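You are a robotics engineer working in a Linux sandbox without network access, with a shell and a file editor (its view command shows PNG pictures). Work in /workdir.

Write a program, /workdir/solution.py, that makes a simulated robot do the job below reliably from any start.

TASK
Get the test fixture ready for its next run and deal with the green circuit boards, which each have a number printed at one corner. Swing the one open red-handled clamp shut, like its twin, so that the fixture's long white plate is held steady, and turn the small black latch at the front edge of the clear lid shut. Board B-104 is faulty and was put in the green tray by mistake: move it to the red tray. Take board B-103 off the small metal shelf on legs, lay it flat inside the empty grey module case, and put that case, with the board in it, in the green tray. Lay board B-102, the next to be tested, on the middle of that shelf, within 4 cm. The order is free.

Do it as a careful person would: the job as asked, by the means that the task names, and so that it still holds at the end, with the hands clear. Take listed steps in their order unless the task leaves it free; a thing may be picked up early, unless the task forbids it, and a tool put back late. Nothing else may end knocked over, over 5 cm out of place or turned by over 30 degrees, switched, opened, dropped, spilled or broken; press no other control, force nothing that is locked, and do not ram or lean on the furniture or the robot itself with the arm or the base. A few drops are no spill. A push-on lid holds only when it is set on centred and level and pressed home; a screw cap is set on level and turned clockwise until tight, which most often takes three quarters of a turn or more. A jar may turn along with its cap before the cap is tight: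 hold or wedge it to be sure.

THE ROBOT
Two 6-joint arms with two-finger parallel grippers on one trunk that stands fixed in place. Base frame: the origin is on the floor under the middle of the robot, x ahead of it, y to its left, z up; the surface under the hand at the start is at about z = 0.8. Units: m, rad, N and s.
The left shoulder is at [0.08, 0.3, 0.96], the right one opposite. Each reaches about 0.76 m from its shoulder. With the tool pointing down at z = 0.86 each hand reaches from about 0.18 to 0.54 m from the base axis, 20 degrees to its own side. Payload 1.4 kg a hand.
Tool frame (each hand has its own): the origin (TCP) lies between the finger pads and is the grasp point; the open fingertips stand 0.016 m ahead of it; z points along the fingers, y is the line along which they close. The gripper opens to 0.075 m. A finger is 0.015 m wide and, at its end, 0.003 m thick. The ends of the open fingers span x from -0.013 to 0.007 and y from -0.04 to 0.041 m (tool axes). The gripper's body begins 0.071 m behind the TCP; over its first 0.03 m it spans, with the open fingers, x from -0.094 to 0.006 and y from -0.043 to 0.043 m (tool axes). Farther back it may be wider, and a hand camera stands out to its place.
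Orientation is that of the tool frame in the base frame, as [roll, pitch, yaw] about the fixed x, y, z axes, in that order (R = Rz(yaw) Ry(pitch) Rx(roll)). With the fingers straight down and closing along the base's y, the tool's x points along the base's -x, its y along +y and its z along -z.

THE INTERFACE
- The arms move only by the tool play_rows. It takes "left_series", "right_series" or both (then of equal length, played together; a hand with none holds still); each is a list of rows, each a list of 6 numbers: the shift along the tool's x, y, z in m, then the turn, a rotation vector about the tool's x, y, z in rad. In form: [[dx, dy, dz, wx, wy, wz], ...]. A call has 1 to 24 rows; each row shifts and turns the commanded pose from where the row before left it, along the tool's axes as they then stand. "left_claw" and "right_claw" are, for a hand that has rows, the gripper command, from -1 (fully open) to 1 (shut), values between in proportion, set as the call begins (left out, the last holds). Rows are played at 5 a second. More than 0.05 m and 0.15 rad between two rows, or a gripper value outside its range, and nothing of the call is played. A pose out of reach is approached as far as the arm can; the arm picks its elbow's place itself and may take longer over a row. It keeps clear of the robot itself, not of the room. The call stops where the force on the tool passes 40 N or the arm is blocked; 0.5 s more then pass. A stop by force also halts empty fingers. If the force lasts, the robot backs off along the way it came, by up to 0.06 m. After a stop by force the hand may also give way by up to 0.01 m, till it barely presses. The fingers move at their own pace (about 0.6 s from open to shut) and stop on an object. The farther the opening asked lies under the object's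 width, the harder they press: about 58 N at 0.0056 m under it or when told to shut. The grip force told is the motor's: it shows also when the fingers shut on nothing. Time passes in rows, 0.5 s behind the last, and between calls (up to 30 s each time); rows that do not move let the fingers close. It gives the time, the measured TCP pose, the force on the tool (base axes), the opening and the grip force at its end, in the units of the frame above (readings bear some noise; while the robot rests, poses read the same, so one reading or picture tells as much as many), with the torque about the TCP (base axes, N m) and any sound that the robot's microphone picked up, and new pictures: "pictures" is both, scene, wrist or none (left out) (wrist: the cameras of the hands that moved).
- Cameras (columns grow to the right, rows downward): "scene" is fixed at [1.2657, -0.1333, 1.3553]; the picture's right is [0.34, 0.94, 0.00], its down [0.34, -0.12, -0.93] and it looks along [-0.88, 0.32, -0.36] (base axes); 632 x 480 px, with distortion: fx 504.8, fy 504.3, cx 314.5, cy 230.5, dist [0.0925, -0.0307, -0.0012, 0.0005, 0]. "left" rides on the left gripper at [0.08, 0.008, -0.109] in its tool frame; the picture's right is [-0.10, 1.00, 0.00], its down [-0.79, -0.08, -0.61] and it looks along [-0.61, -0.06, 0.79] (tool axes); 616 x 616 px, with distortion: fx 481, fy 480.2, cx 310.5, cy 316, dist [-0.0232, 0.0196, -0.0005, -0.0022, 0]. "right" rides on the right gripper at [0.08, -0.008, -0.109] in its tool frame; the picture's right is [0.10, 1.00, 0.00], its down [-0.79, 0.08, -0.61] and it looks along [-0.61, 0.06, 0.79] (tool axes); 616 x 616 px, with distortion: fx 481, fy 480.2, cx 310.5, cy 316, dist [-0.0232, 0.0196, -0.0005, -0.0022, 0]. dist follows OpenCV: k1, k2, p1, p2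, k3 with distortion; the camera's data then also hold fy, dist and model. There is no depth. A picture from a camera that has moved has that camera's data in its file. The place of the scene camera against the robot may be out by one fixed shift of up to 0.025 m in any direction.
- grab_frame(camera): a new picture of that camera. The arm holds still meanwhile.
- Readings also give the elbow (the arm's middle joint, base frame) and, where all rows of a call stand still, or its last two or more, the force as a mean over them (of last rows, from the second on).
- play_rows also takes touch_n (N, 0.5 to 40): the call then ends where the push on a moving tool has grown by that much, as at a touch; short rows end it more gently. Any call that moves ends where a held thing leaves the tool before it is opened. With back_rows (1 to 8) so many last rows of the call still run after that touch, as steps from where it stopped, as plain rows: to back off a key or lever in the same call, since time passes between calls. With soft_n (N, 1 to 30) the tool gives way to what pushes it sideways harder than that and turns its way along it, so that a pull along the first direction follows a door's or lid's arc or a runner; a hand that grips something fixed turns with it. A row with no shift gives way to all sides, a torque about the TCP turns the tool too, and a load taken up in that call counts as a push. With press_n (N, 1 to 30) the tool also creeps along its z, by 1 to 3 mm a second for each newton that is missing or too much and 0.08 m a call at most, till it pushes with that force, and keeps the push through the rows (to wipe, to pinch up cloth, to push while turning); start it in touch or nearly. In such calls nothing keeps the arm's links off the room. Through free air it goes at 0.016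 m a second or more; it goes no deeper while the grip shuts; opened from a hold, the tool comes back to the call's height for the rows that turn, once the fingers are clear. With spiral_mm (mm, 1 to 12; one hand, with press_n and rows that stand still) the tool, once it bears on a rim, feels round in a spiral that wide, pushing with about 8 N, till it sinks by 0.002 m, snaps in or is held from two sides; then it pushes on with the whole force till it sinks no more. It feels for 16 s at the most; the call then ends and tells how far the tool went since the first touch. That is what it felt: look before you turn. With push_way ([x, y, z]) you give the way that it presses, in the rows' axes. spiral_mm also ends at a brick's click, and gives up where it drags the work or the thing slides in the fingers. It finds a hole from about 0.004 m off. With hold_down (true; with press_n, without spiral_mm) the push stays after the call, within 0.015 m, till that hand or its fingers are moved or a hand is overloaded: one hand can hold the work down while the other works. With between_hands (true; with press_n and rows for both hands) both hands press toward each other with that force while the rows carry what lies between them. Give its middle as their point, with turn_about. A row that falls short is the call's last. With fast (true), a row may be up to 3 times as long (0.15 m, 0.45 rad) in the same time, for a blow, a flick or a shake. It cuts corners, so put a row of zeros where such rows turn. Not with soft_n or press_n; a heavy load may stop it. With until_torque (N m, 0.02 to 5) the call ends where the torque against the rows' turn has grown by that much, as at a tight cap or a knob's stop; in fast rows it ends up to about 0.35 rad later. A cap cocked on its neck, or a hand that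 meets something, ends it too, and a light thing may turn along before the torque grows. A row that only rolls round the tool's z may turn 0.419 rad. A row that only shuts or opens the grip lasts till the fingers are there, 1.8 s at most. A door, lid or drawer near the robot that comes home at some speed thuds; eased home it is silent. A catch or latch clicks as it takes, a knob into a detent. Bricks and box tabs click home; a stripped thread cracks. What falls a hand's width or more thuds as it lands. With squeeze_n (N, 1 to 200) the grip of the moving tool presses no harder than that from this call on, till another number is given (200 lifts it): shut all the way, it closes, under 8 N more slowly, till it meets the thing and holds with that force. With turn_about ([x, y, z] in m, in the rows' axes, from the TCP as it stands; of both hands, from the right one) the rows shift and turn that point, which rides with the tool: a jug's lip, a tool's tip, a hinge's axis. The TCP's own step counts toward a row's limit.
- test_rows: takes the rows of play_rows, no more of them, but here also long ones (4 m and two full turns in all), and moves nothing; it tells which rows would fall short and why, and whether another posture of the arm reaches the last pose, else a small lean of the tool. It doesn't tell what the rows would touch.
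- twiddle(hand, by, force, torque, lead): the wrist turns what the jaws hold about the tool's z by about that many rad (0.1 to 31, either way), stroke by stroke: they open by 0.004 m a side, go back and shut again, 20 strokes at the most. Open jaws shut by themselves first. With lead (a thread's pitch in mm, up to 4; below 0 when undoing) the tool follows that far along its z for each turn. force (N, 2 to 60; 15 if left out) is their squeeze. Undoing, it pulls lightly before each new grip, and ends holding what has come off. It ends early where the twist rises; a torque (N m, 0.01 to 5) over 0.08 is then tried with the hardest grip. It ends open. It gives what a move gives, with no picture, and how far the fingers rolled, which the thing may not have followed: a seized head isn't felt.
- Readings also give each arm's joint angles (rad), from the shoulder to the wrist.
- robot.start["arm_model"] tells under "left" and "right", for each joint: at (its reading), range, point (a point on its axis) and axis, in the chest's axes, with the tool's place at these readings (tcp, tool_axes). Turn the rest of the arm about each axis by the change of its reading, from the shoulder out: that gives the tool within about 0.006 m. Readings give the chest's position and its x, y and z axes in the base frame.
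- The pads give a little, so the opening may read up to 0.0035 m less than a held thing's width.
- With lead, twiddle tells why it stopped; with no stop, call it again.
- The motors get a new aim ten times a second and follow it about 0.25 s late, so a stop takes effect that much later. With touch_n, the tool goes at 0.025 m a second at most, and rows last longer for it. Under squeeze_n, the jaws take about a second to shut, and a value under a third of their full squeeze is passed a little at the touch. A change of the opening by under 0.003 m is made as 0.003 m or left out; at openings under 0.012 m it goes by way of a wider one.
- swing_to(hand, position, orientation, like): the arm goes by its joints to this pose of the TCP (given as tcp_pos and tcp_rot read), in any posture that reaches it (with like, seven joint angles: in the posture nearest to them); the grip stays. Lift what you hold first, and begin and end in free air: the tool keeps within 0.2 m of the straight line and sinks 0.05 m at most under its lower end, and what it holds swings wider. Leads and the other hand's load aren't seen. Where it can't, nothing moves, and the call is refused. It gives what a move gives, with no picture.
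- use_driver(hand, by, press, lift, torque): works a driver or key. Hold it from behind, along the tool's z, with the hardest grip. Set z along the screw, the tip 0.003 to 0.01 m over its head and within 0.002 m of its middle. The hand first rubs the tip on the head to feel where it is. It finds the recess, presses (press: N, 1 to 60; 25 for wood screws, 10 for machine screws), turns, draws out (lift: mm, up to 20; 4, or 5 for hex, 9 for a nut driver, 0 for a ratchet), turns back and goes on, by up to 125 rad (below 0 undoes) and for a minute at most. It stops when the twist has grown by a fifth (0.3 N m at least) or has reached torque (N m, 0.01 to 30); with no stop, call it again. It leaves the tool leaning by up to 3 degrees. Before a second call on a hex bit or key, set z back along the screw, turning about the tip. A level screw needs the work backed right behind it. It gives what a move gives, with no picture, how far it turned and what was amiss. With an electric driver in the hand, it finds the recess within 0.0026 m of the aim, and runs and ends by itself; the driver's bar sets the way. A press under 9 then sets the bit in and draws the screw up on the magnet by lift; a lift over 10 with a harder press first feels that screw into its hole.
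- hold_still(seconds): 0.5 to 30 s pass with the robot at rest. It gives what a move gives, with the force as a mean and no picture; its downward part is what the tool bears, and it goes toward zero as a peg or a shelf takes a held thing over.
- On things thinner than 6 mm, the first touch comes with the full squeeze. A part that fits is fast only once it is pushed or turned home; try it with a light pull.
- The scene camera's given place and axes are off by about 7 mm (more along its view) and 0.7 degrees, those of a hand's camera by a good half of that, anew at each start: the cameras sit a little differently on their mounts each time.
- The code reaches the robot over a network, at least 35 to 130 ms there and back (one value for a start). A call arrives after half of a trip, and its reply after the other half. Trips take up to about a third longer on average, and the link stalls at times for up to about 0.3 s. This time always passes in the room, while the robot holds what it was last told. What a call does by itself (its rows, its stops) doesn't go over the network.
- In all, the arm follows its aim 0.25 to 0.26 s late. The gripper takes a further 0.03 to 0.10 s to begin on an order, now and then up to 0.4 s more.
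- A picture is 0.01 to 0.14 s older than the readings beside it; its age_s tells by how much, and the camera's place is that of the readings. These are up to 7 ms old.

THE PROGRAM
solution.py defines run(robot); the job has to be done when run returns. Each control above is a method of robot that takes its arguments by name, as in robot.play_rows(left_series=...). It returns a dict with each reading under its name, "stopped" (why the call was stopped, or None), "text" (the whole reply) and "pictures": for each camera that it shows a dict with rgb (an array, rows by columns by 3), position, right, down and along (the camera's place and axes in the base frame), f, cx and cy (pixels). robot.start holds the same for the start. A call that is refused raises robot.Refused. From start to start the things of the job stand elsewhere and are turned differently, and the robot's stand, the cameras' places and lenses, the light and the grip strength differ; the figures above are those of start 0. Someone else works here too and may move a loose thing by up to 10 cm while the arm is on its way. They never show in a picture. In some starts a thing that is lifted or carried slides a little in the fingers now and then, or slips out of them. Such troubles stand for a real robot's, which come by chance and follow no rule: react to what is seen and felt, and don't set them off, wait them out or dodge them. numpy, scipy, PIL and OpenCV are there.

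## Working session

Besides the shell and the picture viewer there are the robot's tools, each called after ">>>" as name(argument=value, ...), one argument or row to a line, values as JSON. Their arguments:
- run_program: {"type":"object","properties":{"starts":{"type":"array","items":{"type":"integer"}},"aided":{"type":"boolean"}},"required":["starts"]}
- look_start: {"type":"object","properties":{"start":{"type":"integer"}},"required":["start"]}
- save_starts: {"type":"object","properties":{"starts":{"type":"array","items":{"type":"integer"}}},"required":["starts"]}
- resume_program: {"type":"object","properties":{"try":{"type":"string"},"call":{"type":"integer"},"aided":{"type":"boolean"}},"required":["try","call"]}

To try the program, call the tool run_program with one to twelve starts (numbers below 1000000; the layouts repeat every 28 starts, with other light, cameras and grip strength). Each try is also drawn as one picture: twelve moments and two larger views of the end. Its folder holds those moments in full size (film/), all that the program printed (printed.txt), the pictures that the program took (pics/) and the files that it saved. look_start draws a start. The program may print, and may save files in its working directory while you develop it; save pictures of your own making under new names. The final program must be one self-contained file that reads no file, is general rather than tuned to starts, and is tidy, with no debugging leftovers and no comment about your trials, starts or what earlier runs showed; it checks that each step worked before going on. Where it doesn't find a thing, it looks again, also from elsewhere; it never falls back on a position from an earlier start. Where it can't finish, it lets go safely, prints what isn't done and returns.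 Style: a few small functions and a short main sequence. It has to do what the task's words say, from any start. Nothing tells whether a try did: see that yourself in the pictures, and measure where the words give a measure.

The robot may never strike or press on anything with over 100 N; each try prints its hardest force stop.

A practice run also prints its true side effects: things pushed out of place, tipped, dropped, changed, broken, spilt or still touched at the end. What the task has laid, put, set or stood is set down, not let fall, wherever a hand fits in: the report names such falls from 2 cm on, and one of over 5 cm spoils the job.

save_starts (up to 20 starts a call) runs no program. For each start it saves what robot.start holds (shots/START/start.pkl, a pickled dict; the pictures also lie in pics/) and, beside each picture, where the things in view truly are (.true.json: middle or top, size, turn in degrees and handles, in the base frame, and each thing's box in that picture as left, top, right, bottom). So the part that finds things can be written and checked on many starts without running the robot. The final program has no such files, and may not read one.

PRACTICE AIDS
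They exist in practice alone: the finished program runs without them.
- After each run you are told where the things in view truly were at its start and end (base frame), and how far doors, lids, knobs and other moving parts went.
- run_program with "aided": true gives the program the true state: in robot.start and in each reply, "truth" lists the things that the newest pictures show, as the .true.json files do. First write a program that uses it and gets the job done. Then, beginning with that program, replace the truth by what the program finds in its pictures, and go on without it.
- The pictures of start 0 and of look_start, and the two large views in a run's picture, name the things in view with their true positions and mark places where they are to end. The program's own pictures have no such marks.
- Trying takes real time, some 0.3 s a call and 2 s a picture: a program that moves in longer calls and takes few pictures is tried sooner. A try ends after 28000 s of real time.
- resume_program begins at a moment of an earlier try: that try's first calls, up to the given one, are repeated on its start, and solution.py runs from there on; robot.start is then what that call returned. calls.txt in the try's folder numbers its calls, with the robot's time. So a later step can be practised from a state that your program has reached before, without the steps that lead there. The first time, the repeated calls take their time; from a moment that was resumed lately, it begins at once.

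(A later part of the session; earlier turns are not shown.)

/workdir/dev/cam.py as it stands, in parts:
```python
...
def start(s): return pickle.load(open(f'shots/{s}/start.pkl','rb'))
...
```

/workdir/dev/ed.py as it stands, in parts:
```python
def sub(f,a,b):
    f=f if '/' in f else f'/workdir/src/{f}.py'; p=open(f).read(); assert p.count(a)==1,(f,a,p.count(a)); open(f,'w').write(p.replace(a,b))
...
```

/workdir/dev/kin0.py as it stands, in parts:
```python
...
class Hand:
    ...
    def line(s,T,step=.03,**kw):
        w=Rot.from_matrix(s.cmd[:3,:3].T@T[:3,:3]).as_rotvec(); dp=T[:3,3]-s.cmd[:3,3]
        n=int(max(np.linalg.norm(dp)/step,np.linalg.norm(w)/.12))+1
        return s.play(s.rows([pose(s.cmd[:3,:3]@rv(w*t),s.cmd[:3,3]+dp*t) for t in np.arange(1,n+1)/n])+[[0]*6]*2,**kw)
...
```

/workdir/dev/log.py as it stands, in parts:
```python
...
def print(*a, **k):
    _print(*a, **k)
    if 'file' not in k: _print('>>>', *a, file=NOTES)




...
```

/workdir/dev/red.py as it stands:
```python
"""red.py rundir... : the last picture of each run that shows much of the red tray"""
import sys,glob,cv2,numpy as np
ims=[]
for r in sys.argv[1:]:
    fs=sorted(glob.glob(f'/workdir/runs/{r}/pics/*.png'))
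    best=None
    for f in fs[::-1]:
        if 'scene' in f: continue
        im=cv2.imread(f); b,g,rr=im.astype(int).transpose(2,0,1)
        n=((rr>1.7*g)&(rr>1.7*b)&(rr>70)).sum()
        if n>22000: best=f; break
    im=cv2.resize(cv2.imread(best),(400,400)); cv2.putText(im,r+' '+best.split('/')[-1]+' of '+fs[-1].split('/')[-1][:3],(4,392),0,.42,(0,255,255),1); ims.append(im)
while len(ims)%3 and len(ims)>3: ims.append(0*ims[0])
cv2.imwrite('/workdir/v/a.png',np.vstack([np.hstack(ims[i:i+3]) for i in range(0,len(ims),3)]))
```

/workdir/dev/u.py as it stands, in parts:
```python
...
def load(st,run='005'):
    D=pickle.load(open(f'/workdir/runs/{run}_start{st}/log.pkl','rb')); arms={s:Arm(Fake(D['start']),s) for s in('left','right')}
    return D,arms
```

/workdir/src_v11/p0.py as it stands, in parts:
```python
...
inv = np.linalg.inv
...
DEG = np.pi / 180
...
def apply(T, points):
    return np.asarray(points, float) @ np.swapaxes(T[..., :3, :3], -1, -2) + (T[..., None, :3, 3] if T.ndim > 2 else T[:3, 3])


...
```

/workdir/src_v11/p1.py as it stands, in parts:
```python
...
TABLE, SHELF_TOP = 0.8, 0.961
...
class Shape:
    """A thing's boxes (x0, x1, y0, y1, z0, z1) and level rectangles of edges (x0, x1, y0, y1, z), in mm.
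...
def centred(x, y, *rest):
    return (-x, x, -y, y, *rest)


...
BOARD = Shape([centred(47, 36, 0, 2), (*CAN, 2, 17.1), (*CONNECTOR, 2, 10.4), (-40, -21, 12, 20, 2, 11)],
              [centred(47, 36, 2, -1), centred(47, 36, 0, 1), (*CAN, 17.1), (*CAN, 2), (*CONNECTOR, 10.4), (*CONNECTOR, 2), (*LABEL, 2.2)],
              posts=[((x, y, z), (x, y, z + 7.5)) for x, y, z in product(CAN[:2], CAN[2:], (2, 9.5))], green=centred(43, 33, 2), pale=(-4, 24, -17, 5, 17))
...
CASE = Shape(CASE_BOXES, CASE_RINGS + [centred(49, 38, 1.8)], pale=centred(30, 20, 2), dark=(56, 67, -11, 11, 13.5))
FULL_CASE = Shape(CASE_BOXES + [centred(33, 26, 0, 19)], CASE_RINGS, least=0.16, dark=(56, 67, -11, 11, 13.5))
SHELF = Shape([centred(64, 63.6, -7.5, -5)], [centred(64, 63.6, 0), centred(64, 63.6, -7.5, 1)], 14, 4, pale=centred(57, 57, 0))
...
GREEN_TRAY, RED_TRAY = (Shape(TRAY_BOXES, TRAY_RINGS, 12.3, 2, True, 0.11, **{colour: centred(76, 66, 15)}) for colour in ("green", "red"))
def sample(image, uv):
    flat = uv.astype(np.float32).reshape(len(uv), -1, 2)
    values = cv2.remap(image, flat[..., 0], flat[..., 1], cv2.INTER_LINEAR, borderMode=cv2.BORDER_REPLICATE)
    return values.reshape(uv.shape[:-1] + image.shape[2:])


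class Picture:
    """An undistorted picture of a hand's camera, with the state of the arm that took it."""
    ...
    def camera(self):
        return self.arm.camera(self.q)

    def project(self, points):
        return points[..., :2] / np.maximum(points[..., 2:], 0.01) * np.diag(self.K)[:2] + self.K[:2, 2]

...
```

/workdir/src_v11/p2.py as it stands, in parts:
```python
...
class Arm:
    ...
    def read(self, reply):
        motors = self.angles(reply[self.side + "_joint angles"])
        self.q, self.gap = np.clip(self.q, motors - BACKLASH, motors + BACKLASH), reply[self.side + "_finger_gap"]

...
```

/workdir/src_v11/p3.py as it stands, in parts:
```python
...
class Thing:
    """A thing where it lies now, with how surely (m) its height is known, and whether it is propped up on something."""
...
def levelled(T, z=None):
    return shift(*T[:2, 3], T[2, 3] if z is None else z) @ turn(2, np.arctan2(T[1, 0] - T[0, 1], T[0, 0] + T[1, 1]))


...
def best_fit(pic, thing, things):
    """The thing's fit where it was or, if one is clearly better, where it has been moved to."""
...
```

```bash
cd /workdir && sed -n 30,160p src/p2.py; cat src/p3.py
```

```text
        self.read(robot.start)
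        data = robot.start["pictures"][side]
        axes = Rotation.from_matrix(np.c_[data["right"], data["down"], data["along"]])
        self.mount = inv(self.tool()) @ pose(data["position"], axes.as_rotvec())

    def angles(self, reading):
        return (np.array(reading)[[0, 1, 3, 4, 5, 6]] - self.zero) * self.sign

    def read(self, reply):
        motors = self.angles(reply[self.side + "_joint angles"])
        self.q, self.gap = np.clip(self.q, motors - BACKLASH, motors + BACKLASH), reply[self.side + "_finger_gap"]

    def frames(self, q, errors=None):
        """Frames of elbow, wrist pitch, wrist centre and tool at these joint readings."""
        errors, (l0, l1, l2, l3) = self.errors if errors is None else errors, self.length
        q = np.moveaxis(q + errors[..., :6], -1, 0)
        shoulder = pose(self.base + errors[..., 6:9], errors[..., 9:12]) @ turn(2, q[0]) @ shift(x=l0) @ turn(1, q[1])
        elbow = shoulder @ shift(z=l1) @ turn(1, q[2] - self.bend)
        pitch = elbow @ shift(z=l2) @ turn(1, q[3] + self.bend)
        wrist = pitch @ shift(z=l3) @ turn(0, q[4])
        return elbow, pitch, wrist, wrist @ turn(2, q[5]) @ self.hand @ pose(errors[..., 12:15])

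    def tool(self):
        return self.frames(self.q)[-1]

    def lens(self, errors=None):
        """The camera in the tool's frame."""
        return pose(rot=(self.errors if errors is None else errors)[..., 15:]) @ self.mount

    def camera(self, q, errors=None):
        return self.frames(q, errors)[-1] @ self.lens(errors)

    def solve(self, T):
        """Joint readings for tool pose(s), and the reach in m that is left (below zero: can't be reached)."""
        l0, l1, l2, l3 = self.length
        T = inv(pose(self.base + self.errors[6:9], self.errors[9:12])) @ T @ inv(self.hand @ pose(self.errors[12:15]))
        w = T[..., :3, 3]
        azimuth = np.arctan2(w[..., 1], w[..., 0])
        R = turn(2, -azimuth) @ T
        pitch = np.arctan2(R[..., 0, 2], R[..., 2, 2]) % (2 * np.pi)
        r, z = np.hypot(w[..., 0], w[..., 1]) - l0 - l3 * np.sin(pitch), w[..., 2] - l3 * np.cos(pitch)
        d, longest = np.hypot(r, z), abs(l1 + l2 * np.exp(1j * self.least_bend))
        elbow = np.arccos(np.clip((d * d - l1 * l1 - l2 * l2) / (2 * l1 * l2), -1, np.cos(self.least_bend)))
        upper = np.arctan2(r, z) - np.arctan2(l2 * np.sin(elbow), l1 + l2 * np.cos(elbow))
        q = np.stack([azimuth, upper, elbow + self.bend, pitch - upper - elbow - self.bend,
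                      -np.arcsin(np.clip(R[..., 1, 2], -1, 1)), np.arctan2(R[..., 1, 0], R[..., 1, 1])], -1) - self.errors[:6]
        play = np.minimum(q - self.limits[:, 0], self.limits[:, 1] - q).min(-1)
        return q, np.minimum(longest + 0.004 - d, 0.1 * play)

    def between(self, A, B, step=0.03):
        """Poses from A to B, on an arc about the shoulder and turning evenly."""
        ends = np.array([A, B])[:, :3, 3] - self.base
        ends = np.c_[np.arctan2(ends[:, 1], ends[:, 0]), np.hypot(ends[:, 0], ends[:, 1]), ends[:, 2]]
        start = turn(2, -ends[0, 0]) @ A
        rot, way = six(inv(start) @ turn(2, -ends[1, 0]) @ B)[3:], ends[1] - ends[0]
        rows = int(max(norm(way * (ends[:, 1].max(), 1, 1)), 0.25 * (norm(rot) + abs(way[0]))) / step) + 1
        t = np.arange(1, rows + 1)[:, None] / rows
        azimuth, r, z = (ends[0] + t * way).T
        return at(self.base + np.c_[r * np.cos(azimuth), r * np.sin(azimuth), z], turn(2, azimuth) @ start @ pose(rot=t * rot))

    def play(self, rows, **options):
        try:
            reply = self.robot.play_rows(**{self.side + "_series": np.asarray(rows).tolist()}, **options)
        except self.robot.Refused as refusal:
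            raise Trouble(refusal)
        self.read(reply)
        self.clicks += "click" in reply["text"]
        return reply

    def paced(self, poses):
        """The joint readings along the poses, with more rows the straighter the elbow is."""
        q = np.vstack([self.q, self.solve(poses)[0]])
        rows = 1 + 7 * abs(np.diff(1 / np.maximum(q[:, 2] - self.bend, self.least_bend)))
        return np.concatenate([np.linspace(a, b, int(n) + 1)[1:] for a, b, n in zip(q, q[1:], rows)])

    def follow(self, poses, **options):
        """Move through the poses, each joint aimed ahead by as much as its friction holds it back."""
        def ahead(lag, dq):
            return np.where(abs(dq) > 0.004 / len(path), np.sign(dq) * np.maximum(band, lag * np.sign(dq)), lag)

        joints, friction = self.paced(poses), FRICTION + FRICTION_PER_M * norm(poses[-1, :2, 3] - self.base[:2])
        for part in np.array_split(joints, (len(joints) + 21) // 22):
            path = np.vstack([self.q, part])
            band, most = BACKLASH + friction * (1 if len(part) > 1 else 0.65), friction + 0.007
            aims = path + list(accumulate(np.diff(path, axis=0), ahead, initial=self.lag.clip(-most, most)))
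            aims[0] = self.q + self.lag
            rows = six(inv(self.frames(aims[:-1], 0 * ERRORS)[-1]) @ self.frames(aims[1:], 0 * ERRORS)[-1])
            parts = np.maximum(norm(rows[:, :3], axis=1) / 0.049, norm(rows[:, 3:], axis=1) / 0.149)
            reply = self.play(np.vstack([rows / np.maximum(parts, 1)[:, None], np.zeros((2, 6))]), **options)
            stopped = reply["stopped"] or "out of reach" in reply["text"] and "the arm fell short"
            trace(self, path, aims, stopped)  #DEV
            self.lag = (aims[-1] - self.q).clip(-most, most) * (not stopped)
            if stopped:
                raise Trouble(stopped)

    def go(self, T, step=0.03, **options):
        self.follow(self.between(self.tool(), T, step), **options)

    def settle(self, T, tolerance, tries=4):
        """Go slowly to T and correct for what friction leaves; returns how far off the tool stays."""
        for _ in range(tries):
            self.go(T, 0.006)
            note("settle", (self.tool() - T)[:3, 3] * 1000, six(inv(T) @ self.tool())[3:] / DEG)  #DEV
            if alike(self.tool(), T, tolerance, 0.015):
                break
        return norm((self.tool() - T)[:3, 3])

    def open_to(self, gap):
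        """Open or shut the fingers; a gap of zero grips."""
        if abs(gap - self.gap) > 0.002:
            self.play(np.zeros((5, 6)), **{self.side + "_claw": float(np.clip(1 - gap / 0.0375, -1, 1))})

    def picture(self):
        return Picture(self.robot.grab_frame(camera=self.side)["pictures"][self.side], self)

    def find_fingertips(self, pics):
        """Shift the camera's mount so that the open fingertips lie where the pictures show them."""
        brightest, seen = np.max([pic.rgb.mean(2) for pic in pics], 0), []
        tips = apply(inv(self.mount), [(0.006, side * (self.gap / 2 + 0.0015), 0.016) for side in (-1, 1)])
        for u, v in pics[0].project(tips).astype(int):
            window = brightest[v - 45:v + 70, u - 45:u + 45]
            dark = window < (np.percentile(window[-20:], 10) + np.median(window[:20])) / 2
            labels = cv2.connectedComponents(dark.astype(np.uint8))[1]
            rows, columns = np.nonzero(labels == np.bincount(labels[-1], dark[-1]).argmax())
            top = rows < rows.min() + 6
            seen.append((u - 45 + columns[top].mean(), v - 48.2 + rows[top].mean()))
        fit = least_squares(lambda t: (pics[0].project(tips - t) - seen).ravel(), np.zeros(3))
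        if np.abs(fit.fun).max() < 3 and norm(fit.x) < 0.025:
            self.mount = self.mount @ shift(*fit.x)
        for pic in pics:
            pic.mask_hand()
from p2 import *

WIDE, NEAR, ASLANT = [.005, .005, .008, .04, .04, .04], [.004, .004, .002, .008, .008, .04], [.005, .005, .008, .08, .08, .05]
Sighting = namedtuple("Sighting", "arm q thing pose whitening")


class Thing:
    """A thing where it lies now, with how surely (m) its height is known, and whether it is propped up on something."""

    def __init__(self, shape, where, slack=0.0005):
        self.shape, self.pose, self.height = shape, where, where[2, 3]
        self.propped = tilted(where) or 0.01 < self.height - TABLE < 0.04
        self.slack = 0.03 if self.propped else slack


def tilted(T):
    return T[2, 2] < 0.995


def levelled(T, z=None):
    return shift(*T[:2, 3], T[2, 3] if z is None else z) @ turn(2, np.arctan2(T[1, 0] - T[0, 1], T[0, 0] + T[1, 1]))


def resting(shape, T):
    """The pose T made level, unless it is clearly tilted; a tray is always flat on the table."""
    return levelled(T, TABLE) if shape.rough else T if tilted(T) else levelled(T)


def sighting(pic, thing, fit):
    noise = inv(fit.information) + np.diag([0.0005 + 0.002 * fit.pose[2, 3]] * 3 + [0.004] * 3) ** 2 * (25 if thing.shape.rough else 1)
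    return Sighting(pic.arm, pic.q, thing, fit.pose, np.linalg.cholesky(inv(noise)).T)


def calibrate(sightings, doubts=(4, 3)):
    """Fit the arms' errors and the things' poses to all sightings; the odd ones out count for less."""
    n, arms, things = len(ERRORS), *(list(dict.fromkeys(getattr(s, key) for s in sightings)) for key in ("arm", "thing"))
    cuts = np.cumsum([0] + [n] * len(arms) + [6] * len(things))
    slot = {item: np.arange(a, b) for item, a, b in zip(arms + things, cuts, cuts[1:])}
    nudge = np.eye(n + 7)[:, 1:] * 1e-6
    nudged = pose(nudge[:, n:n + 3], nudge[:, n + 3:])
    for doubt in doubts if sightings else ():
        weights = np.concatenate([ERRORS ** -2] * len(arms) + [np.array([1, 1, t.slack, 10 * t.slack, 10 * t.slack, 10]) ** -2 for t in things])
        H = np.diag(weights)
        g = weights * np.concatenate([arm.errors for arm in arms] + [six(inv(levelled(t.pose, t.height)) @ t.pose) for t in things])
        for s in sightings:
            r = six(inv(s.arm.camera(s.q, s.arm.errors + nudge[:, :n]) @ s.pose) @ s.thing.pose @ nudged) @ s.whitening.T
            J, weight, index = (r[1:] - r[0]) / 1e-6, 1 / (1 + r[0] @ r[0] / doubt ** 2), np.r_[slot[s.arm], slot[s.thing]]
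            H[np.ix_(index, index)] += weight * J @ J.T
            g[index] += weight * J @ r[0]
        step = -np.linalg.solve(H, g)
        for arm in arms:
            arm.errors = arm.errors + step[slot[arm]]
        for thing in things:
            thing.pose = thing.pose @ pose(*step[slot[thing]].reshape(2, 3))


def blockers(pic, things, but=None):
    """What may hide an edge, in the camera's frame."""
    held = [(pic.arm.held.shape, inv(pic.arm.lens()) @ pic.arm.held.pose)] if pic.arm.held else []
    return held + [(thing.shape, inv(pic.camera()) @ thing.pose) for thing in things if thing is not but]


def fit_near(pic, thing, things):
    """The thing's fit where it is thought to be; a fit that strays from there counts as a miss."""
    guess = inv(pic.camera()) @ thing.pose
    if not 0.05 < guess[2, 3] < 0.62:
        return NO_FIT
    fit = fit_edges(pic, thing.shape, guess, NEAR, blockers(pic, things, thing), colours=False)
    return fit if fit.pose is None or alike(guess, fit.pose, 0.008 + 0.015 * guess[2, 3], 0.1) else fit._replace(score=0)


def fit_held(pic):
    """The held thing's fit; between the finger pads it can only slide and swivel, and mostly it stays put."""
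    def trust(fit):
        T = lens @ fit.pose
        slid, swivelled = norm(six(inv(held.pose) @ T).reshape(2, 3), axis=1)
        return fit.score - 50 * norm((held.pinched(T) - T)[:3, 3]) - 4 * slid - 0.8 * swivelled

    held, lens = pic.arm.held, pic.arm.lens()
    across = np.abs(held.pose[1, :3])
    spread = np.r_[0.004 - 0.0036 * across, 0.005 + 0.06 * across]
    slides = [(0, 0, 0, 0.3), (0, 0, 0, 1), *product((-0.005, 0.003), (0.003, 0.011), (-0.12, 0.12), [1]), (0, 0.006, 0, 1), (0, 0.013, 0, 1)]
    fits = [fit_edges(pic, held.shape, inv(lens) @ pose((x, 0, z), (0, swivel, 0)) @ held.pinched(held.pose), width * spread, colours=False)
            for x, z, swivel, width in slides]
    return max((fit for fit in fits if fit.score > 0.35), key=trust, default=NO_FIT)


def unclaimed(where, thing, things, within=0.045):
    """Whether no other thing of this one's kind is known to lie there."""
    return not any(alike(other.pose, where, within, 4) for other in things if other.shape is thing.shape and other is not thing)


def fits_around(pic, thing, things):
    """Fits of the thing's shape within a hand's length of its last place, or fallen from there to the table."""
    found = []
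    for z in (thing.height, TABLE) if thing.height > TABLE + 0.007 else (thing.height,):
        for fit in search(pic, thing.shape, z, (NEAR, WIDE), blockers(pic, things, thing)):
            where = pic.camera() @ fit.pose
            if fit.share > 0.3 and norm((where - thing.pose)[:2, 3]) < 0.17 and -0.007 < where[2, 3] - z < 0.014 and unclaimed(where, thing, things):
                found.append(fit._replace(pose=thing.shape.nearest_twin(fit.pose, inv(pic.camera()) @ thing.pose)))
    return found


def fits_propped(pic, thing, things):
    """Fits of the thing's shape where it has fallen onto something else."""
    found = []
    for fit in search(pic, thing.shape, TABLE + 0.015, [ASLANT], blockers(pic, things, thing), SLOPES):
        where = pic.camera() @ fit.pose
        if fit.share > 0.3 and Thing(thing.shape, where).propped and unclaimed(where, thing, things, 0.015):
            found.append(fit)
    return found


def best_fit(pic, thing, things):
    """The thing's fit where it was or, if one is clearly better, where it has been moved to."""
    def doubt(fit):
        return 0.1 * (not alike(pic.camera() @ fit.pose, thing.pose, 0.025, 0.3))

    def merit(fit):
        return fit.score * fit.share ** 0.3 - doubt(fit) - 12 * min(abs((pic.camera() @ fit.pose)[2, 3] - thing.height), 0.004)

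    fits = [fit_near(pic, thing, things), *fits_around(pic, thing, things)]
    flat = max(fit.score for fit in fits)
    if flat < 0.55 and not thing.shape.rough:
        fits += [fit for fit in fits_propped(pic, thing, things) if fit.score > max(flat + 0.08, 0.5)]
    return max((fit for fit in fits if fit.score and fit.score - doubt(fit) > 0.33), key=merit, default=NO_FIT)


def locate(pics, shape, z, things=()):
    """Where the shape lies flat at height z: the places that the pictures vote for, the surest first."""
    votes = []
    for pic in (pic for pic in pics if pic.camera()[2, 3] > z + 0.1):
        for fit in search(pic, shape, z, [NEAR], blockers(pic, things)):
            T = pic.camera() @ fit.pose
            if abs(T[2, 3] - z) < 0.012 and T[2, 2] > 0.997:
                votes.append(((fit.score - 0.3) * fit.share, pic, levelled(T, z)))

    def support(T):
        agree = [(vote, pic) for vote, pic, other in votes if alike(shape.nearest_twin(other, T), T, 0.025, 0.15)]
        return sum({pic: vote for vote, pic in sorted(agree, key=lambda a: a[0])}.values())

    places = []
    for vote, _, T in sorted(votes, key=lambda v: -support(v[2]) - v[0]):
        places += [] if any(alike(T, other, 0.05, 4) for other in places) else [T]
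    locate.dbg = [support(T) for T in places]  #DEV
    return places


def calibrate_on_boards(pics):
    """A first calibration, from the boards that the pictures show at about the table's height."""
    boards, sightings = [], []
    for pic in pics:
        pic.boards = search(pic, BOARD, TABLE, [WIDE]) if pic.boards is None else pic.boards
        for fit in pic.boards:
            place = levelled(pic.camera() @ fit.pose, TABLE + 0.002)
            if fit.score > 0.55 and fit.share > 0.42:
                boards += [] if any(alike(b.pose, place, 0.07, 0.3) for b in boards) else [Thing(BOARD, place, 0.002)]
                sightings.append(sighting(pic, min(boards, key=lambda b: norm(b.pose - place)), fit))
    calibrate(sightings, (100, 30, 10, 5, 3, 3))
    return sightings
```

```bash
cd /workdir && python3 dev/red.py 068_start384 069_start389; cat dev/log.py; echo ------; cat dev/res.py; echo ------; cat dev/drop3.py; echo -----; cat dev/u.py; echo ----; cat dev/ed.py; echo ----; cat dev/mock.py | head -60
```

```text
import pickle, time
LOG = []
np.set_printoptions(precision=1, suppress=True, linewidth=200)
LAST = {}
NOTES = open('notes.txt', 'w')
_print = print


def print(*a, **k):
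    _print(*a, **k)
    if 'file' not in k: _print('>>>', *a, file=NOTES)




def note(*a):
    a = [f"{x.score:.2f}/{x.share:.2f}" if isinstance(x, Fit) else f"{x:.3g}" if isinstance(x, float) else x for x in a]
    print(f"[{LAST.get('n', 0)}]", *a, file=NOTES, flush=True)


def true_poses():
    tr = LAST.get('truth') or []
    tr = tr['things'] if isinstance(tr, dict) else tr
    out = []
    for t in tr:
        n = t['name']
        if n == 'circuit board' and 'yaw' in t: out.append((BOARD, pose(t['centre'][:2] + [t['centre'][2] - .009], [0, 0, t['yaw'] * DEG]), t['tilt']))
        if n == 'grey module case' and 'yaw' in t: out.append((CASE, pose(t['centre'][:2] + [t['centre'][2] - .0073], [0, 0, (t['yaw'] + 90) * DEG]) @ shift(-.0085), t['tilt']))
        if n in ('pass tray', 'reject tray'): out.append((GREEN_TRAY if n[0] == 'p' else RED_TRAY, pose(t['centre'][:2] + [.8], [0, 0, (t['yaw'] + 90) * DEG]), 0))
        if n == 'pick-off shelf': out.append((SHELF, shift(*t['top']) @ shift(y=-.011), 0))
    return out


def versus(shape, T):
    c = [(norm(P[:3, 3] - T[:3, 3]), shape.nearest_twin(P, T), tilt) for s, P, tilt in true_poses() if s is shape or (s is CASE and shape is FULL_CASE)]
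    if not c: return ''
    d, P, tilt = min(c, key=lambda c: c[0])
    return f"{(T - P)[:3, 3] * 1000}{six(inv(P) @ levelled(T))[5] / DEG:.1f}" + (f" tilt{tilt}" if tilt else '')


def report(world, pic, fits, wanted):
    arm = pic.arm
    line = [f"{n} {f.score:.2f}/{f.share:.2f}{versus(world.things[n].shape, world.seen[n])}" for n, f in fits.items()]
    if arm.held:
        T = arm.tool() @ arm.held.pose
        if 'case' in world.things and norm((T - world.things['case'].pose)[:3, 3]) < .1: line.append(f"fused {versus(CASE, world.things['case'].pose)}")
        line.append(f"HELD tilt {np.arccos(min(T[2, 2], 1)) / DEG:.1f} {versus(arm.held.shape, T)}")
    note(f"look#{len(LOG) - 1}", arm.side[0], wanted, '|', ' | '.join(line))
    LOG[-1].update(wanted=wanted, errors=arm.errors, mount=arm.mount, q=arm.q, gap=arm.gap, held=arm.held and (SHAPES.index(arm.held.shape), arm.held.pose),
                   things={n: (SHAPES.index(t.shape), t.pose) for n, t in world.things.items()}, fits={n: tuple(f) for n, f in fits.items()})


SHAPES = [BOARD, CASE, FULL_CASE, SHELF, GREEN_TRAY, RED_TRAY]
_picture = Arm.picture


def picture(self):
    pic = _picture(self)
    LOG[-1].update(errors=self.errors, mount=self.mount, q=self.q, gap=self.gap)
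    return pic


Arm.picture = picture


class Spy:
    def __init__(s, robot): s.robot, s.start, s.Refused = robot, robot.start, robot.Refused

    def __getattr__(s, name):
        def call(**k):
            r = getattr(s.robot, name)(**k); LAST['n'] = LAST.get('n', 0) + 1
            if name == 'grab_frame':
                LAST['truth'] = r.get('truth'); d = dict(r['pictures'][k['camera']]); d['rgb'] = cv2.imencode('.png', d['rgb'])[1]
                LOG.append(dict(side=k['camera'], data=d, truth=r.get('truth'), call=LAST['n']))
            else: LAST['reply'] = r
            if r.get('stopped'): note('STOPPED', r['text'][:400])
            return r
        return call


_run = run


def run(robot):
    t0 = time.time()
    try: _run(Spy(robot))
    finally:
        import resource; note('real', time.time() - t0, 'sim', LAST.get('reply', {}).get('time'), 'rss', resource.getrusage(0).ru_maxrss // 1000)
        pickle.dump(dict(log=LOG, trace=TRACE, start=dict(robot.start)), open('log.pkl', 'wb'))


def lever_true(name):
    tr = LAST.get('truth') or []
    tr = tr['things'] if isinstance(tr, dict) else tr
    return next((t for t in tr if t['name'] == ('lid latch' if name == 'latch' else 'console-side clamp lever')), None)


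def lever_truth(lever, pic, angle, offset):
    t = lever_true(lever.name); F = pose(pic.camera()[:3, :3] @ offset) @ lever.frame
    LOG[-1].update(lever=(lever.name, F, angle, lever.frame))
    return f"#{len(LOG) - 1} " + ('' if t is None else f"TRUE {t['now']} err {(F[:3, 3] - t['pivot'] - (0, 0, .049 * (lever.name == 'latch'))) * 1000}")


TRACE = []


def trace(arm, path, aims, stopped):
    TRACE.append(dict(n=LAST.get('n'), side=arm.side, path=path, aims=aims, q=arm.q, motors=arm.angles(LAST['reply'][arm.side + '_joint angles']), stopped=stopped, held=bool(arm.held), r=norm(arm.tool()[:2, 3] - arm.base[:2]), text=sounds()))


def sounds():
    r = LAST['reply']
    return [l for l in r['text'].split('\n') if not l.startswith(('left_', 'right_', 'time', 'chest'))]
------
import pickle
RUN, IDX = '041_start300', 51
def restored(robot):
    D = pickle.load(open(f'/workdir/runs/{RUN}/log.pkl', 'rb')); L = D['log'][:IDX + 1]
    class F: start = D['start']
    world = World(F); spy = Spy(robot)
    for arm in world.arms:
        l = [k for k in L if k['side'] == arm.side and 'errors' in k][-1]
        arm.robot, arm.errors, arm.mount = spy, l['errors'], l['mount']
    world.things = {n: Thing(SHAPES[s], T) for n, (s, T) in [k for k in L if 'things' in k][-1]['things'].items()}
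    r = spy.hold_still(seconds=0.5)
    for arm in world.arms: arm.read(r)
    world.busy = [a for a in world.arms if a.side == L[-1]['side']]
    return world, L[-1], spy
def run(robot):
    world, l, spy = restored(robot)
    try: print(shut(world, 'clamp'))
    finally: pickle.dump(dict(log=LOG, trace=TRACE, start=pickle.load(open(f'/workdir/runs/{RUN}/log.pkl', 'rb'))['start']), open('log.pkl', 'wb'))
------
_follow, FALLEN, SEED = Arm.follow, {}, 0
def follow(arm, poses, **options):
    """Practice only: once per board, open the fingers somewhere on a high part of the way."""
    held = arm.held
    if held and held.name in ('B-102', 'B-103') and FALLEN.get(held.name, 0) < 1 and len(poses) > 2:
        rng = np.random.default_rng(int(abs(arm.robot.start['left_tcp_pos'][0]) * 1e4) + len(FALLEN) + SEED)
        where = (poses @ held.pose)[:, :3, 3]; shelf = WORLD[0].station()[:3, 3]
        ok = np.nonzero((where[:, 2] > TABLE + 0.08) & (abs(where - shelf)[:, :2].max(1) > 0.045))[0]
        if len(ok):
            i = rng.choice(ok); _follow(arm, poses[:i + 1], **options)
            FALLEN[held.name] = 1; note('FALL', held.name, ((arm.tool() @ held.pose)[:3, 3] - (*shelf[:2], TABLE)) * 1000)
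            arm.open_to(opening(held.grip)); _follow(arm, poses[i:i + 2], **options)
            raise Trouble('(test fall)')
    _follow(arm, poses, **options)
Arm.follow = follow
WORLD = []
def _run(robot):
    world = World(robot); WORLD.append(world); get_bearings(world); ready_case(world); world.seen = {}
    print(fill_case(world), bring(world, "B-102", "shelf", YAWS, 0.02))
_find = World.find
def find(world, name):
    WORLD.append(0)
    if len(WORLD) > 26 or LAST.get("n", 0) > 420: raise KeyboardInterrupt
    _find(world, name)
World.find = find
_run0 = _run
def _run(robot):
    try: _run0(robot)
    except KeyboardInterrupt: print('GAVE UP')
-----
import sys,json,pickle,time,glob; sys.path.insert(0,'/workdir/src'); sys.path.append('/workdir/dev')
from p1 import *
from mont import mont
np.set_printoptions(precision=2,suppress=True,linewidth=200)
def tcp(d,s): return pose(d[s+'_tcp_pos'],Rotation.from_euler('xyz',d[s+'_tcp_rot']).as_rotvec())
def campose(data): return pose(data['position'],Rotation.from_matrix(np.c_[data['right'],data['down'],data['along']]).as_rotvec())
def draw(pic,im=None):
    im=pic.rgb[...,::-1].astype(np.uint8).copy() if im is None else im
    for a,b,w in zip(*pic.dbg,pic.dbgw): cv2.line(im,tuple((a*16).astype(int)),tuple((b*16).astype(int)),(0,int(255*w),255-int(255*w)),1,cv2.LINE_AA,4)
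    return im
def things_of(st):
    out=[]
    for c in('scene','left','right'):
        for t in json.load(open(f'/workdir/shots/{st%28}/pics/000_{c}.true.json'))['things']:
            if not any(t['name']==o['name'] and t.get('centre')==o.get('centre') for o in out): out.append(t)
    return out
def truth_poses(things):
    P={}; g=[t for t in things if t['name']=='pass tray']
    for t in things:
        n=t['name']
        if n=='grey module case': P['case']=pose(t['centre'][:2]+[t['foot_top_z'][0]],[0,0,(t['yaw']+90)*DEG])@shift(-.0085)
        if n in('pass tray','reject tray'): P['green tray' if n[0]=='p' else 'red tray']=pose(t['centre'][:2]+[.8],[0,0,(t['yaw']+90)*DEG])
        if n=='pick-off shelf': P['shelf']=shift(*t['top'])@shift(y=-.011)
        if n=='circuit board':
            z=t['foot_top_z'][0]; P['B-103' if z>.9 else 'B-104' if z>.802 else 'B-102']=pose(t['centre'][:2]+[z],[0,0,t['yaw']*DEG])
    return P
from p2 import *
class Fake:
    def __init__(s,start): s.start=start
def load(st,run='005'):
    D=pickle.load(open(f'/workdir/runs/{run}_start{st}/log.pkl','rb')); arms={s:Arm(Fake(D['start']),s) for s in('left','right')}
    return D,arms
----
def sub(f,a,b):
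    f=f if '/' in f else f'/workdir/src/{f}.py'; p=open(f).read(); assert p.count(a)==1,(f,a,p.count(a)); open(f,'w').write(p.replace(a,b))
def cut(f,a,b,new):
    f=f if '/' in f else f'/workdir/src/{f}.py'; p=open(f).read(); i=p.index(a); j=p.index(b,i) if b else len(p); open(f,'w').write(p[:i]+new+p[j:])
----
"""mock.py seed0 troubles layouts... : runs solution.py (log build not needed) on a kinematic stand-in with truth-based 'vision'"""
import os,sys,json,pickle,time,io,traceback,subprocess,re,glob,numpy as np
from multiprocessing import Pool
np.set_printoptions(precision=1,suppress=True,linewidth=200)
SRC='\n'.join(l for f in sorted(glob.glob('/workdir/src/p?.py')) for l in open(f).read().split('\n') if not re.match(r'from p\d import',l))
START=pickle.load(open('/workdir/runs/005_start4/log.pkl','rb'))['start']
def job(a):
    st,seed,rate=a; G={}; out=[]; notes=[]; rng=np.random.default_rng(seed*100+st)
    exec(compile(SRC,'all','exec'),G); globals().update({k:v for k,v in G.items() if not k.startswith('__')}); cv2.setNumThreads(1)
    G.update(note=lambda *a:notes.append(a),report=lambda *a:0,trace=lambda *a:0,lever_truth=lambda *a:'',print=lambda *a:out.append(' '.join(map(str,a))),LAST={'reply':{'left_wrist_force':np.zeros(3),'right_wrist_force':np.zeros(3)}})
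    P={}
    for c in('scene','left','right'):
        for t in json.load(open(f'/workdir/shots/{st}/pics/000_{c}.true.json'))['things']:
            n=t['name']
            if n=='grey module case': P['case']=pose(t['centre'][:2]+[.8],[0,0,(t['yaw']+90)*DEG])@shift(-.0085)
            if n in('pass tray','reject tray'): P['green tray' if n[0]=='p' else 'red tray']=pose(t['centre'][:2]+[.8],[0,0,(t['yaw']+90)*DEG])
            if n=='pick-off shelf': P['shelf']=shift(*t['top'])@shift(y=-.011)
            if n=='circuit board' and (t['foot_top_z'][0]>.9 or t['centre'][0]<.5): z=t['foot_top_z'][0]; P['B-103' if z>.9 else 'B-104' if z>.802 else 'B-102']=pose(t['centre'][:2]+[z],[0,0,t['yaw']*DEG])
    g=P.setdefault('green tray',pose((.4,-.03,.8),(0,0,np.pi))); P.setdefault('B-104',pose((*g[:2,3],.8034),(0,0,np.pi/2))); P.setdefault('shelf',shift(g[0,3]+.19,g[1,3]+.245,.961)); P.setdefault('B-103',P['shelf']@pose((.02,0,0),(0,0,st))); P.setdefault('red tray',pose((g[0,3]-.065,g[1,3]+.435,.8),(0,0,st)))
    if len(P)<7: return st,'missing '+str(set(P))
    S={'case':CASE,'green tray':GREEN_TRAY,'red tray':RED_TRAY,'shelf':SHELF,'B-102':BOARD,'B-103':BOARD,'B-104':BOARD}; ang={n:d.open for n,d in LEVERS.items()}
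    def move(n,T):
        D=T@inv(P[n])
        for m in [m for m in P if m!=n and n not in('B-102','B-103','B-104','shelf') and S[m] in(BOARD,CASE) and norm(P[m][:3,3]-P[n][:3,3])<(.012 if n=='case' else .04)]: P[m]=D@P[m]
        P[n]=T
    def drop(n):
        T=P[n]; z=max([.8]+[z for m,z,r in(('shelf',.961,.06),('red tray',.8034,.05),('green tray',.8034,.05),('case',P['case'][2,3]+.0018,.004)) if m!=n and norm((P[m]-T)[:2,3])<r and T[2,3]>z-.01])
        if T[2,3]-z>.004: out.append(f'(fall {n} {T[2,3]-z:.3f} at {(T-P["shelf"])[:2,3]*1000})')
        if T[0,3]<P['shelf'][0,3]-.345: out.append('(EDGE)')
        move(n,levelled(T,z))
    class R:
        start=START; Refused=KeyError; calls=0; held={}; events=0
        def __init__(s): s.a={k:Arm(s,k) for k in('left','right')}; s.cmd={k:a.tool() for k,a in s.a.items()}; s.gap={k:.075 for k in s.a}; s.m={k:a.q for k,a in s.a.items()}; s.n={k:Arm(s,k) for k in s.a}; [setattr(a,'errors',rng.normal(0,1,18)*ERRORS*float(os.environ.get('ERR',.7))) for a in s.a.values()]
        def play_rows(s,touch_n=None,**k):
            side='left' if 'left_series' in k else 'right'; a=s.a[side]; s.calls+=1; stopped=None; text=''; rows=np.array(k[side+'_series'])
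            assert len(rows)<=24 and norm(rows[:,:3],axis=1).max()<=.05 and norm(rows[:,3:],axis=1).max()<=.15
            if side+'_claw' in k:
                gap=(1-k[side+'_claw'])*.0375
                if gap>0 and side in s.held: drop(s.held.pop(side)[0])
                for n in P if gap==0 else ():
                    for gr in grips(S[n]) if S[n] in(BOARD,CASE) else ():
                        if alike(P[n]@gr.pose,a.tool(),.007,.08): gap=gr.width-.001; s.held[side]=(n,Load(n,S[n],inv(a.tool())@P[n],gr).pose)
                s.gap[side]=gap
            for r in rows:
                s.cmd[side]=s.cmd[side]@pose(r[:3],r[3:]); q=s.n[side].solve(s.cmd[side])[0]; b=BACKLASH+FRICTION+FRICTION_PER_M*norm(s.cmd[side][:2,3]-a.base[:2])
                s.m[side]=np.clip(s.m[side],q-b+BACKLASH,q+b-BACKLASH); a.q=np.clip(a.q,s.m[side]-BACKLASH,s.m[side]+BACKLASH)
                if side in s.held:
                    n,H=s.held[side]; move(n,a.tool()@H)
                    if rng.random()<rate*.004 and s.events<3: s.events+=1; out.append(f'(slip {n})'); s.held.pop(side); drop(n); s.gap[side]=0; stopped='left the tool'; s.cmd[side]=s.n[side].frames(a.q)[-1]; break
            for n,d in LEVERS.items():
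                x,y,z=apply(inv(P['shelf']@d.frame)@a.tool(),(0,0,.016))
                if s.gap[side]==0 and abs(z)<.02 and .01<np.hypot(x,y)<.1 and x>-.02 and ang[n]>0:
                    ang[n]=np.clip(np.arctan2(y-.005,x),0,ang[n]); text='click' if ang[n]==0 else ''
            if rng.random()<rate*.012 and s.events<3:
                n=rng.choice([n for n in P if n!='shelf' and n not in[h[0] for h in s.held.values()] and P[n][2,3]<.801 and norm((P[n]-a.tool())[:3,3])>.05]); T=shift(*rng.uniform(-.07,.07,2),0)@P[n]@turn(2,rng.normal(0,.2))
                ob=Obstacles([(P[m],np.c_[S[m].boxes.min((0,2)),S[m].boxes.max((0,2))]) for m in P if norm((P[m]-P[n])[:3,3])>.04]+[(P['shelf'],np.divide(STATION,1000))])
                if ob.distance(apply(T,S[n].ends[:,0])).min()>.01 and T[0,3]>P['shelf'][0,3]-.36: move(n,T); s.events+=1; out.append(f'(moved {n})')
            q=s.m[side]*a.sign+a.zero; return {side+'_joint angles':np.insert(q,2,0),side+'_finger_gap':s.gap[side],'stopped':stopped,'text':text}
        def grab_frame(s,camera): s.calls+=1; return {'pictures':{camera:dict(START['pictures'][camera],rgb=np.full((616,616,3),128,np.uint8))}}
    r=R(); init=Picture.__init__
```

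View /workdir/v/a.png

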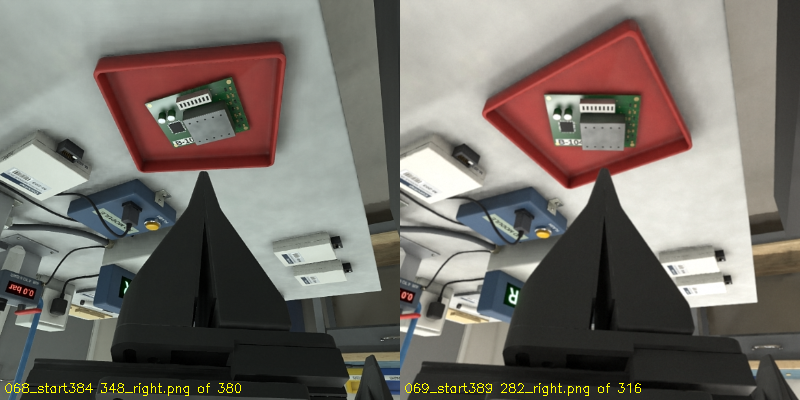

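```bash
cd /workdir && cat py; cat > dev/t120.py <<'E'
from u import *
for d in sorted(glob.glob('/workdir/runs/0[3-6]*')):
    try: n=open(d+'/notes.txt').read()
    except: continue
    if 'FALL' not in n and 'test fall' not in n: continue
    try: D=pickle.load(open(d+'/log.pkl','rb'))
    except Exception as e: print(d,'nolog'); continue
    ups={}
    for i,l in enumerate(D['log']):
        tr=l.get('truth') or []; tr=tr['things'] if isinstance(tr,dict) else tr
        for t in tr:
            if t['name']=='circuit board' and t.get('tilt',0)>60: ups.setdefault((tuple(np.round(t['centre'],2)),round(t['tilt'])),[]).append(i)
    print(d[-12:],n.count('FALL'),[(np.array(k[0]),k[1],len(v),v[0]) for k,v in ups.items()])
E
./py dev/t120.py; ./py - <<'E'
E
python3 - <<'E'
import pickle,numpy as np
D=pickle.load(open('/workdir/shots/0/start.pkl','rb')); print(D['arm_model']['left']['range'])
E
```

```text
#!/bin/bash
cd /workdir; OMP_NUM_THREADS=1 OPENBLAS_NUM_THREADS=1 python3 -W ignore "$@"
s/050_start0 3 []
/050_start12 3 []
s/050_start5 3 []
s/050_start7 3 []
s/050_start9 2 []
/051_start11 4 []
/051_start13 4 []
/051_start18 4 []
s/051_start4 4 []
s/051_start6 4 []
s/052_start1 2 []
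/052_start14 2 []
/052_start15 2 []
/052_start17 1 []
s/052_start2 2 []
/052_start21 2 [(array([0.21, 0.31, 0.01]), 180, 313, 45)]
/053_start10 2 []
/053_start16 2 []
/053_start17 2 []
/053_start25 1 [(array([ 0.4 , -0.05,  0.81]), 180, 166, 31)]
/053_start27 1 [(array([0.37, 0.07, 0.81]), 175, 191, 28)]
s/053_start3 1 [(array([ 0.5 , -0.07,  0.81]), 167, 168, 31)]
[[-2.58309, 3.01942], [-1.53589, 2.05949], [0.0, 0.0], [0.03491, 3.05433], [-1.53589, 1.53589], [0.03491, 3.10669], [-2.05949, 2.05949]]
```

```bash
cd /workdir && cat > dev/e9.py <<'E'
from ed import sub
import os; os.system('ls /workdir/src_v11 >/dev/null')
sub('p1','SOCKET = (52.5, 69, -13, 13)\n','''BACK = Shape([centred(47, 36, 15, 17), centred(33, 26, 0, 15)], [centred(47, 36, 17, -1), centred(47, 36, 15, 1)], 8.2, 2, green=centred(12, 13, 17))
SOCKET = (52.5, 69, -13, 13)
''')
E
./py dev/e9.py; cat > dev/t121.py <<'E'
from u import *
from p5 import *
import p3
SH=[BOARD, CASE, FULL_CASE, SHELF, GREEN_TRAY, RED_TRAY]
from multiprocessing import Pool
def job(a):
    st,run=a; cv2.setNumThreads(1)
    D,arms=load(st,run); out=[]
    things=None; n=0
    for i,l in enumerate(D['log']):
        if 'things' in l: things={k:Thing(SH[s],T) for k,(s,T) in l['things'].items()}
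        tr=l.get('truth') or []; tr=tr['things'] if isinstance(tr,dict) else tr
        t=[t for t in tr if t['name']=='circuit board' and t.get('tilt',0)>60]
        if not t or 'errors' not in l or l.get('wanted')!='B-103': continue
        t=t[0]; arm=arms[l['side']]; arm.errors,arm.mount,arm.q,arm.gap=l['errors'],l['mount'],l['q'],l['gap']
        d=dict(l['data']); d['rgb']=cv2.imdecode(d['rgb'],1); pic=Picture(d,arm)
        th=Thing(BACK,levelled(things['B-103'].pose,TABLE),.003); oth=[v for k,v in things.items() if k!='B-103']+[th]
        t0=time.time(); f=best_fit(pic,th,oth); uv=pic.project(apply(inv(pic.camera()),np.array(t['centre'])))
        s=f'{st} #{i} uv{uv.round()} {time.time()-t0:.1f}s '
        if f.score:
            T=pic.camera()@f.pose; s+=f'{f.score:.2f}/{f.share:.2f} off {(apply(T,(0,0,.0085))-t["centre"])*1000} tilt {np.arccos(min(T[2,2],1))/DEG:.1f} vs {180-t["tilt"]}'
        out.append(s); n+=1
        if n>13: break
    return '\n'.join(out)
with Pool(3) as p:
    for r in p.map(job,[(25,'053'),(27,'053'),(3,'053')]): print(r)
E
./py dev/t121.py
```

```text
25 #31 uv[  818. -1797.] 1.4s 
25 #32 uv[458. -27.] 1.7s 
25 #33 uv[545.  80.] 1.8s 
25 #34 uv[332. 110.] 0.7s 0.84/0.45 off [ 5.69  4.14 -1.94] tilt 0.1 vs 0
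25 #35 uv[821.  11.] 1.4s 
25 #36 uv[567. -40.] 1.9s 
25 #37 uv[ 283. -299.] 1.2s 
25 #38 uv[ 637. -909.] 1.3s 
25 #39 uv[ 767. -664.] 1.3s 
25 #40 uv[ 383. -336.] 1.2s 
25 #41 uv[ 2585. -2725.] 0.8s 
25 #42 uv[ 664. -814.] 0.7s 
25 #43 uv[-432. -617.] 0.7s 
25 #66 uv[456. -19.] 1.1s 
27 #28 uv[ -769. -1804.] 1.1s 
27 #29 uv[-133.   89.] 1.2s 
27 #30 uv[-153. -218.] 1.5s 
27 #31 uv[ -7. 236.] 1.5s 
27 #32 uv[-455.  -69.] 1.1s 
27 #33 uv[ 59. 162.] 1.8s 
27 #34 uv[-604. -373.] 1.3s 
27 #35 uv[-208. -407.] 1.3s 
27 #36 uv[-191. -712.] 1.0s 0.37/0.24 off [207.1  129.2   -4.08] tilt 0.1 vs 5
27 #37 uv[ -20. -148.] 1.0s 
27 #38 uv[-818. -735.] 1.8s 0.53/0.45 off [559.7  -10.65  10.55] tilt 16.6 vs 5
27 #39 uv[ -44. -481.] 0.8s 
27 #40 uv[ -635. -1085.] 0.8s 0.45/0.21 off [206.29 131.41  -5.29] tilt 0.0 vs 5
27 #62 uv[-139.   82.] 1.0s 
3 #31 uv[ 364. -270.] 1.4s 
3 #32 uv[297. 146.] 0.6s 0.84/0.48 off [-8.34 -0.5  -0.57] tilt 10.8 vs 13
3 #33 uv[300. 170.] 0.5s 0.86/0.48 off [-8.03 -1.45 -1.08] tilt 11.1 vs 13
3 #34 uv[235. 234.] 0.5s 0.82/0.44 off [-8.04 -1.08  0.44] tilt 10.9 vs 13
3 #35 uv[127.  88.] 0.5s 0.68/0.33 off [  3.02  -3.11 -10.15] tilt 3.6 vs 13
3 #36 uv[476. 178.] 0.7s 0.83/0.45 off [-8.03 -1.7  -0.39] tilt 10.7 vs 13
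3 #37 uv[195. -41.] 1.9s 0.52/0.44 off [ 13.41 211.26   9.83] tilt 14.0 vs 13
3 #38 uv[537. -69.] 1.0s 
3 #39 uv[524. -13.] 1.1s 
3 #40 uv[448.  52.] 0.5s 0.78/0.37 off [-6.61  0.07  0.39] tilt 10.7 vs 13
3 #41 uv[ 647. -220.] 1.2s 
3 #42 uv[ 743. -222.] 1.7s 
3 #43 uv[ 441. -129.] 1.3s 
3 #64 uv[-2407. -5404.] 1.3s 
```

```bash
cd /workdir && cat > dev/t122.py <<'E'
from u import *
from p5 import *
SH=[BOARD, CASE, FULL_CASE, SHELF, GREEN_TRAY, RED_TRAY]
ims=[]
for st,idx in (25,(34,)),(27,(36,38)),(3,(33,35,37)):
    D,arms=load(st,'053'); things=None
    for i,l in enumerate(D['log']):
        if 'things' in l: things={k:Thing(SH[s],T) for k,(s,T) in l['things'].items()}
        if i not in idx: continue
        tr=l.get('truth') or []; tr=tr['things'] if isinstance(tr,dict) else tr
        t=[t for t in tr if t['name']=='circuit board' and t.get('tilt',0)>60][0]
        arm=arms[l['side']]; arm.errors,arm.mount,arm.q,arm.gap=l['errors'],l['mount'],l['q'],l['gap']
        d=dict(l['data']); d['rgb']=cv2.imdecode(d['rgb'],1); pic=Picture(d,arm)
        th=Thing(BACK,levelled(things['B-103'].pose,TABLE),.003); oth=[v for k,v in things.items() if k!='B-103']+[th]
        f=best_fit(pic,th,oth); im=pic.rgb[...,::-1].astype(np.uint8).copy()
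        for a,b in pic.project(apply(f.pose,BACK.ends)): cv2.line(im,tuple((a*16).astype(int)),tuple((b*16).astype(int)),(0,0,255),1,cv2.LINE_AA,4)
        cv2.circle(im,tuple(pic.project(apply(inv(pic.camera()),np.array(t['centre']))).astype(int)),3,(255,0,0),-1)
        c=np.median(sample(pic.rgb,pic.project(apply(f.pose,BACK.colours['green'])))/pic.white,0)
        print(st,i,c,t if i in(34,33) else '')
        ims.append(cv2.resize(im[:460],(411,307),interpolation=cv2.INTER_AREA))
cv2.imwrite('/workdir/v/a.png',np.vstack([np.hstack(ims[i:i+3]) for i in range(0,len(ims),3)]))
E
./py dev/t122.py
```

```text
25 34 [0.76 0.8  0.54] {'name': 'circuit board', 'centre': [0.396, -0.048, 0.811], 'size': [0.094, 0.072, 0.018], 'yaw': -98.0, 'tilt': 180, 'foot_top_z': [0.802, 0.82]}
27 36 [0.88 0.88 0.87] 
27 38 [0.7  0.71 0.67] 
3 33 [0.91 0.96 0.67] {'name': 'circuit board', 'centre': [0.498, -0.069, 0.813], 'size': [0.094, 0.072, 0.018], 'yaw': -99.0, 'tilt': 167, 'foot_top_z': [0.795, 0.832]}
3 35 [0.73 0.76 0.5 ] 
3 37 [0.41 0.49 0.45] 
```

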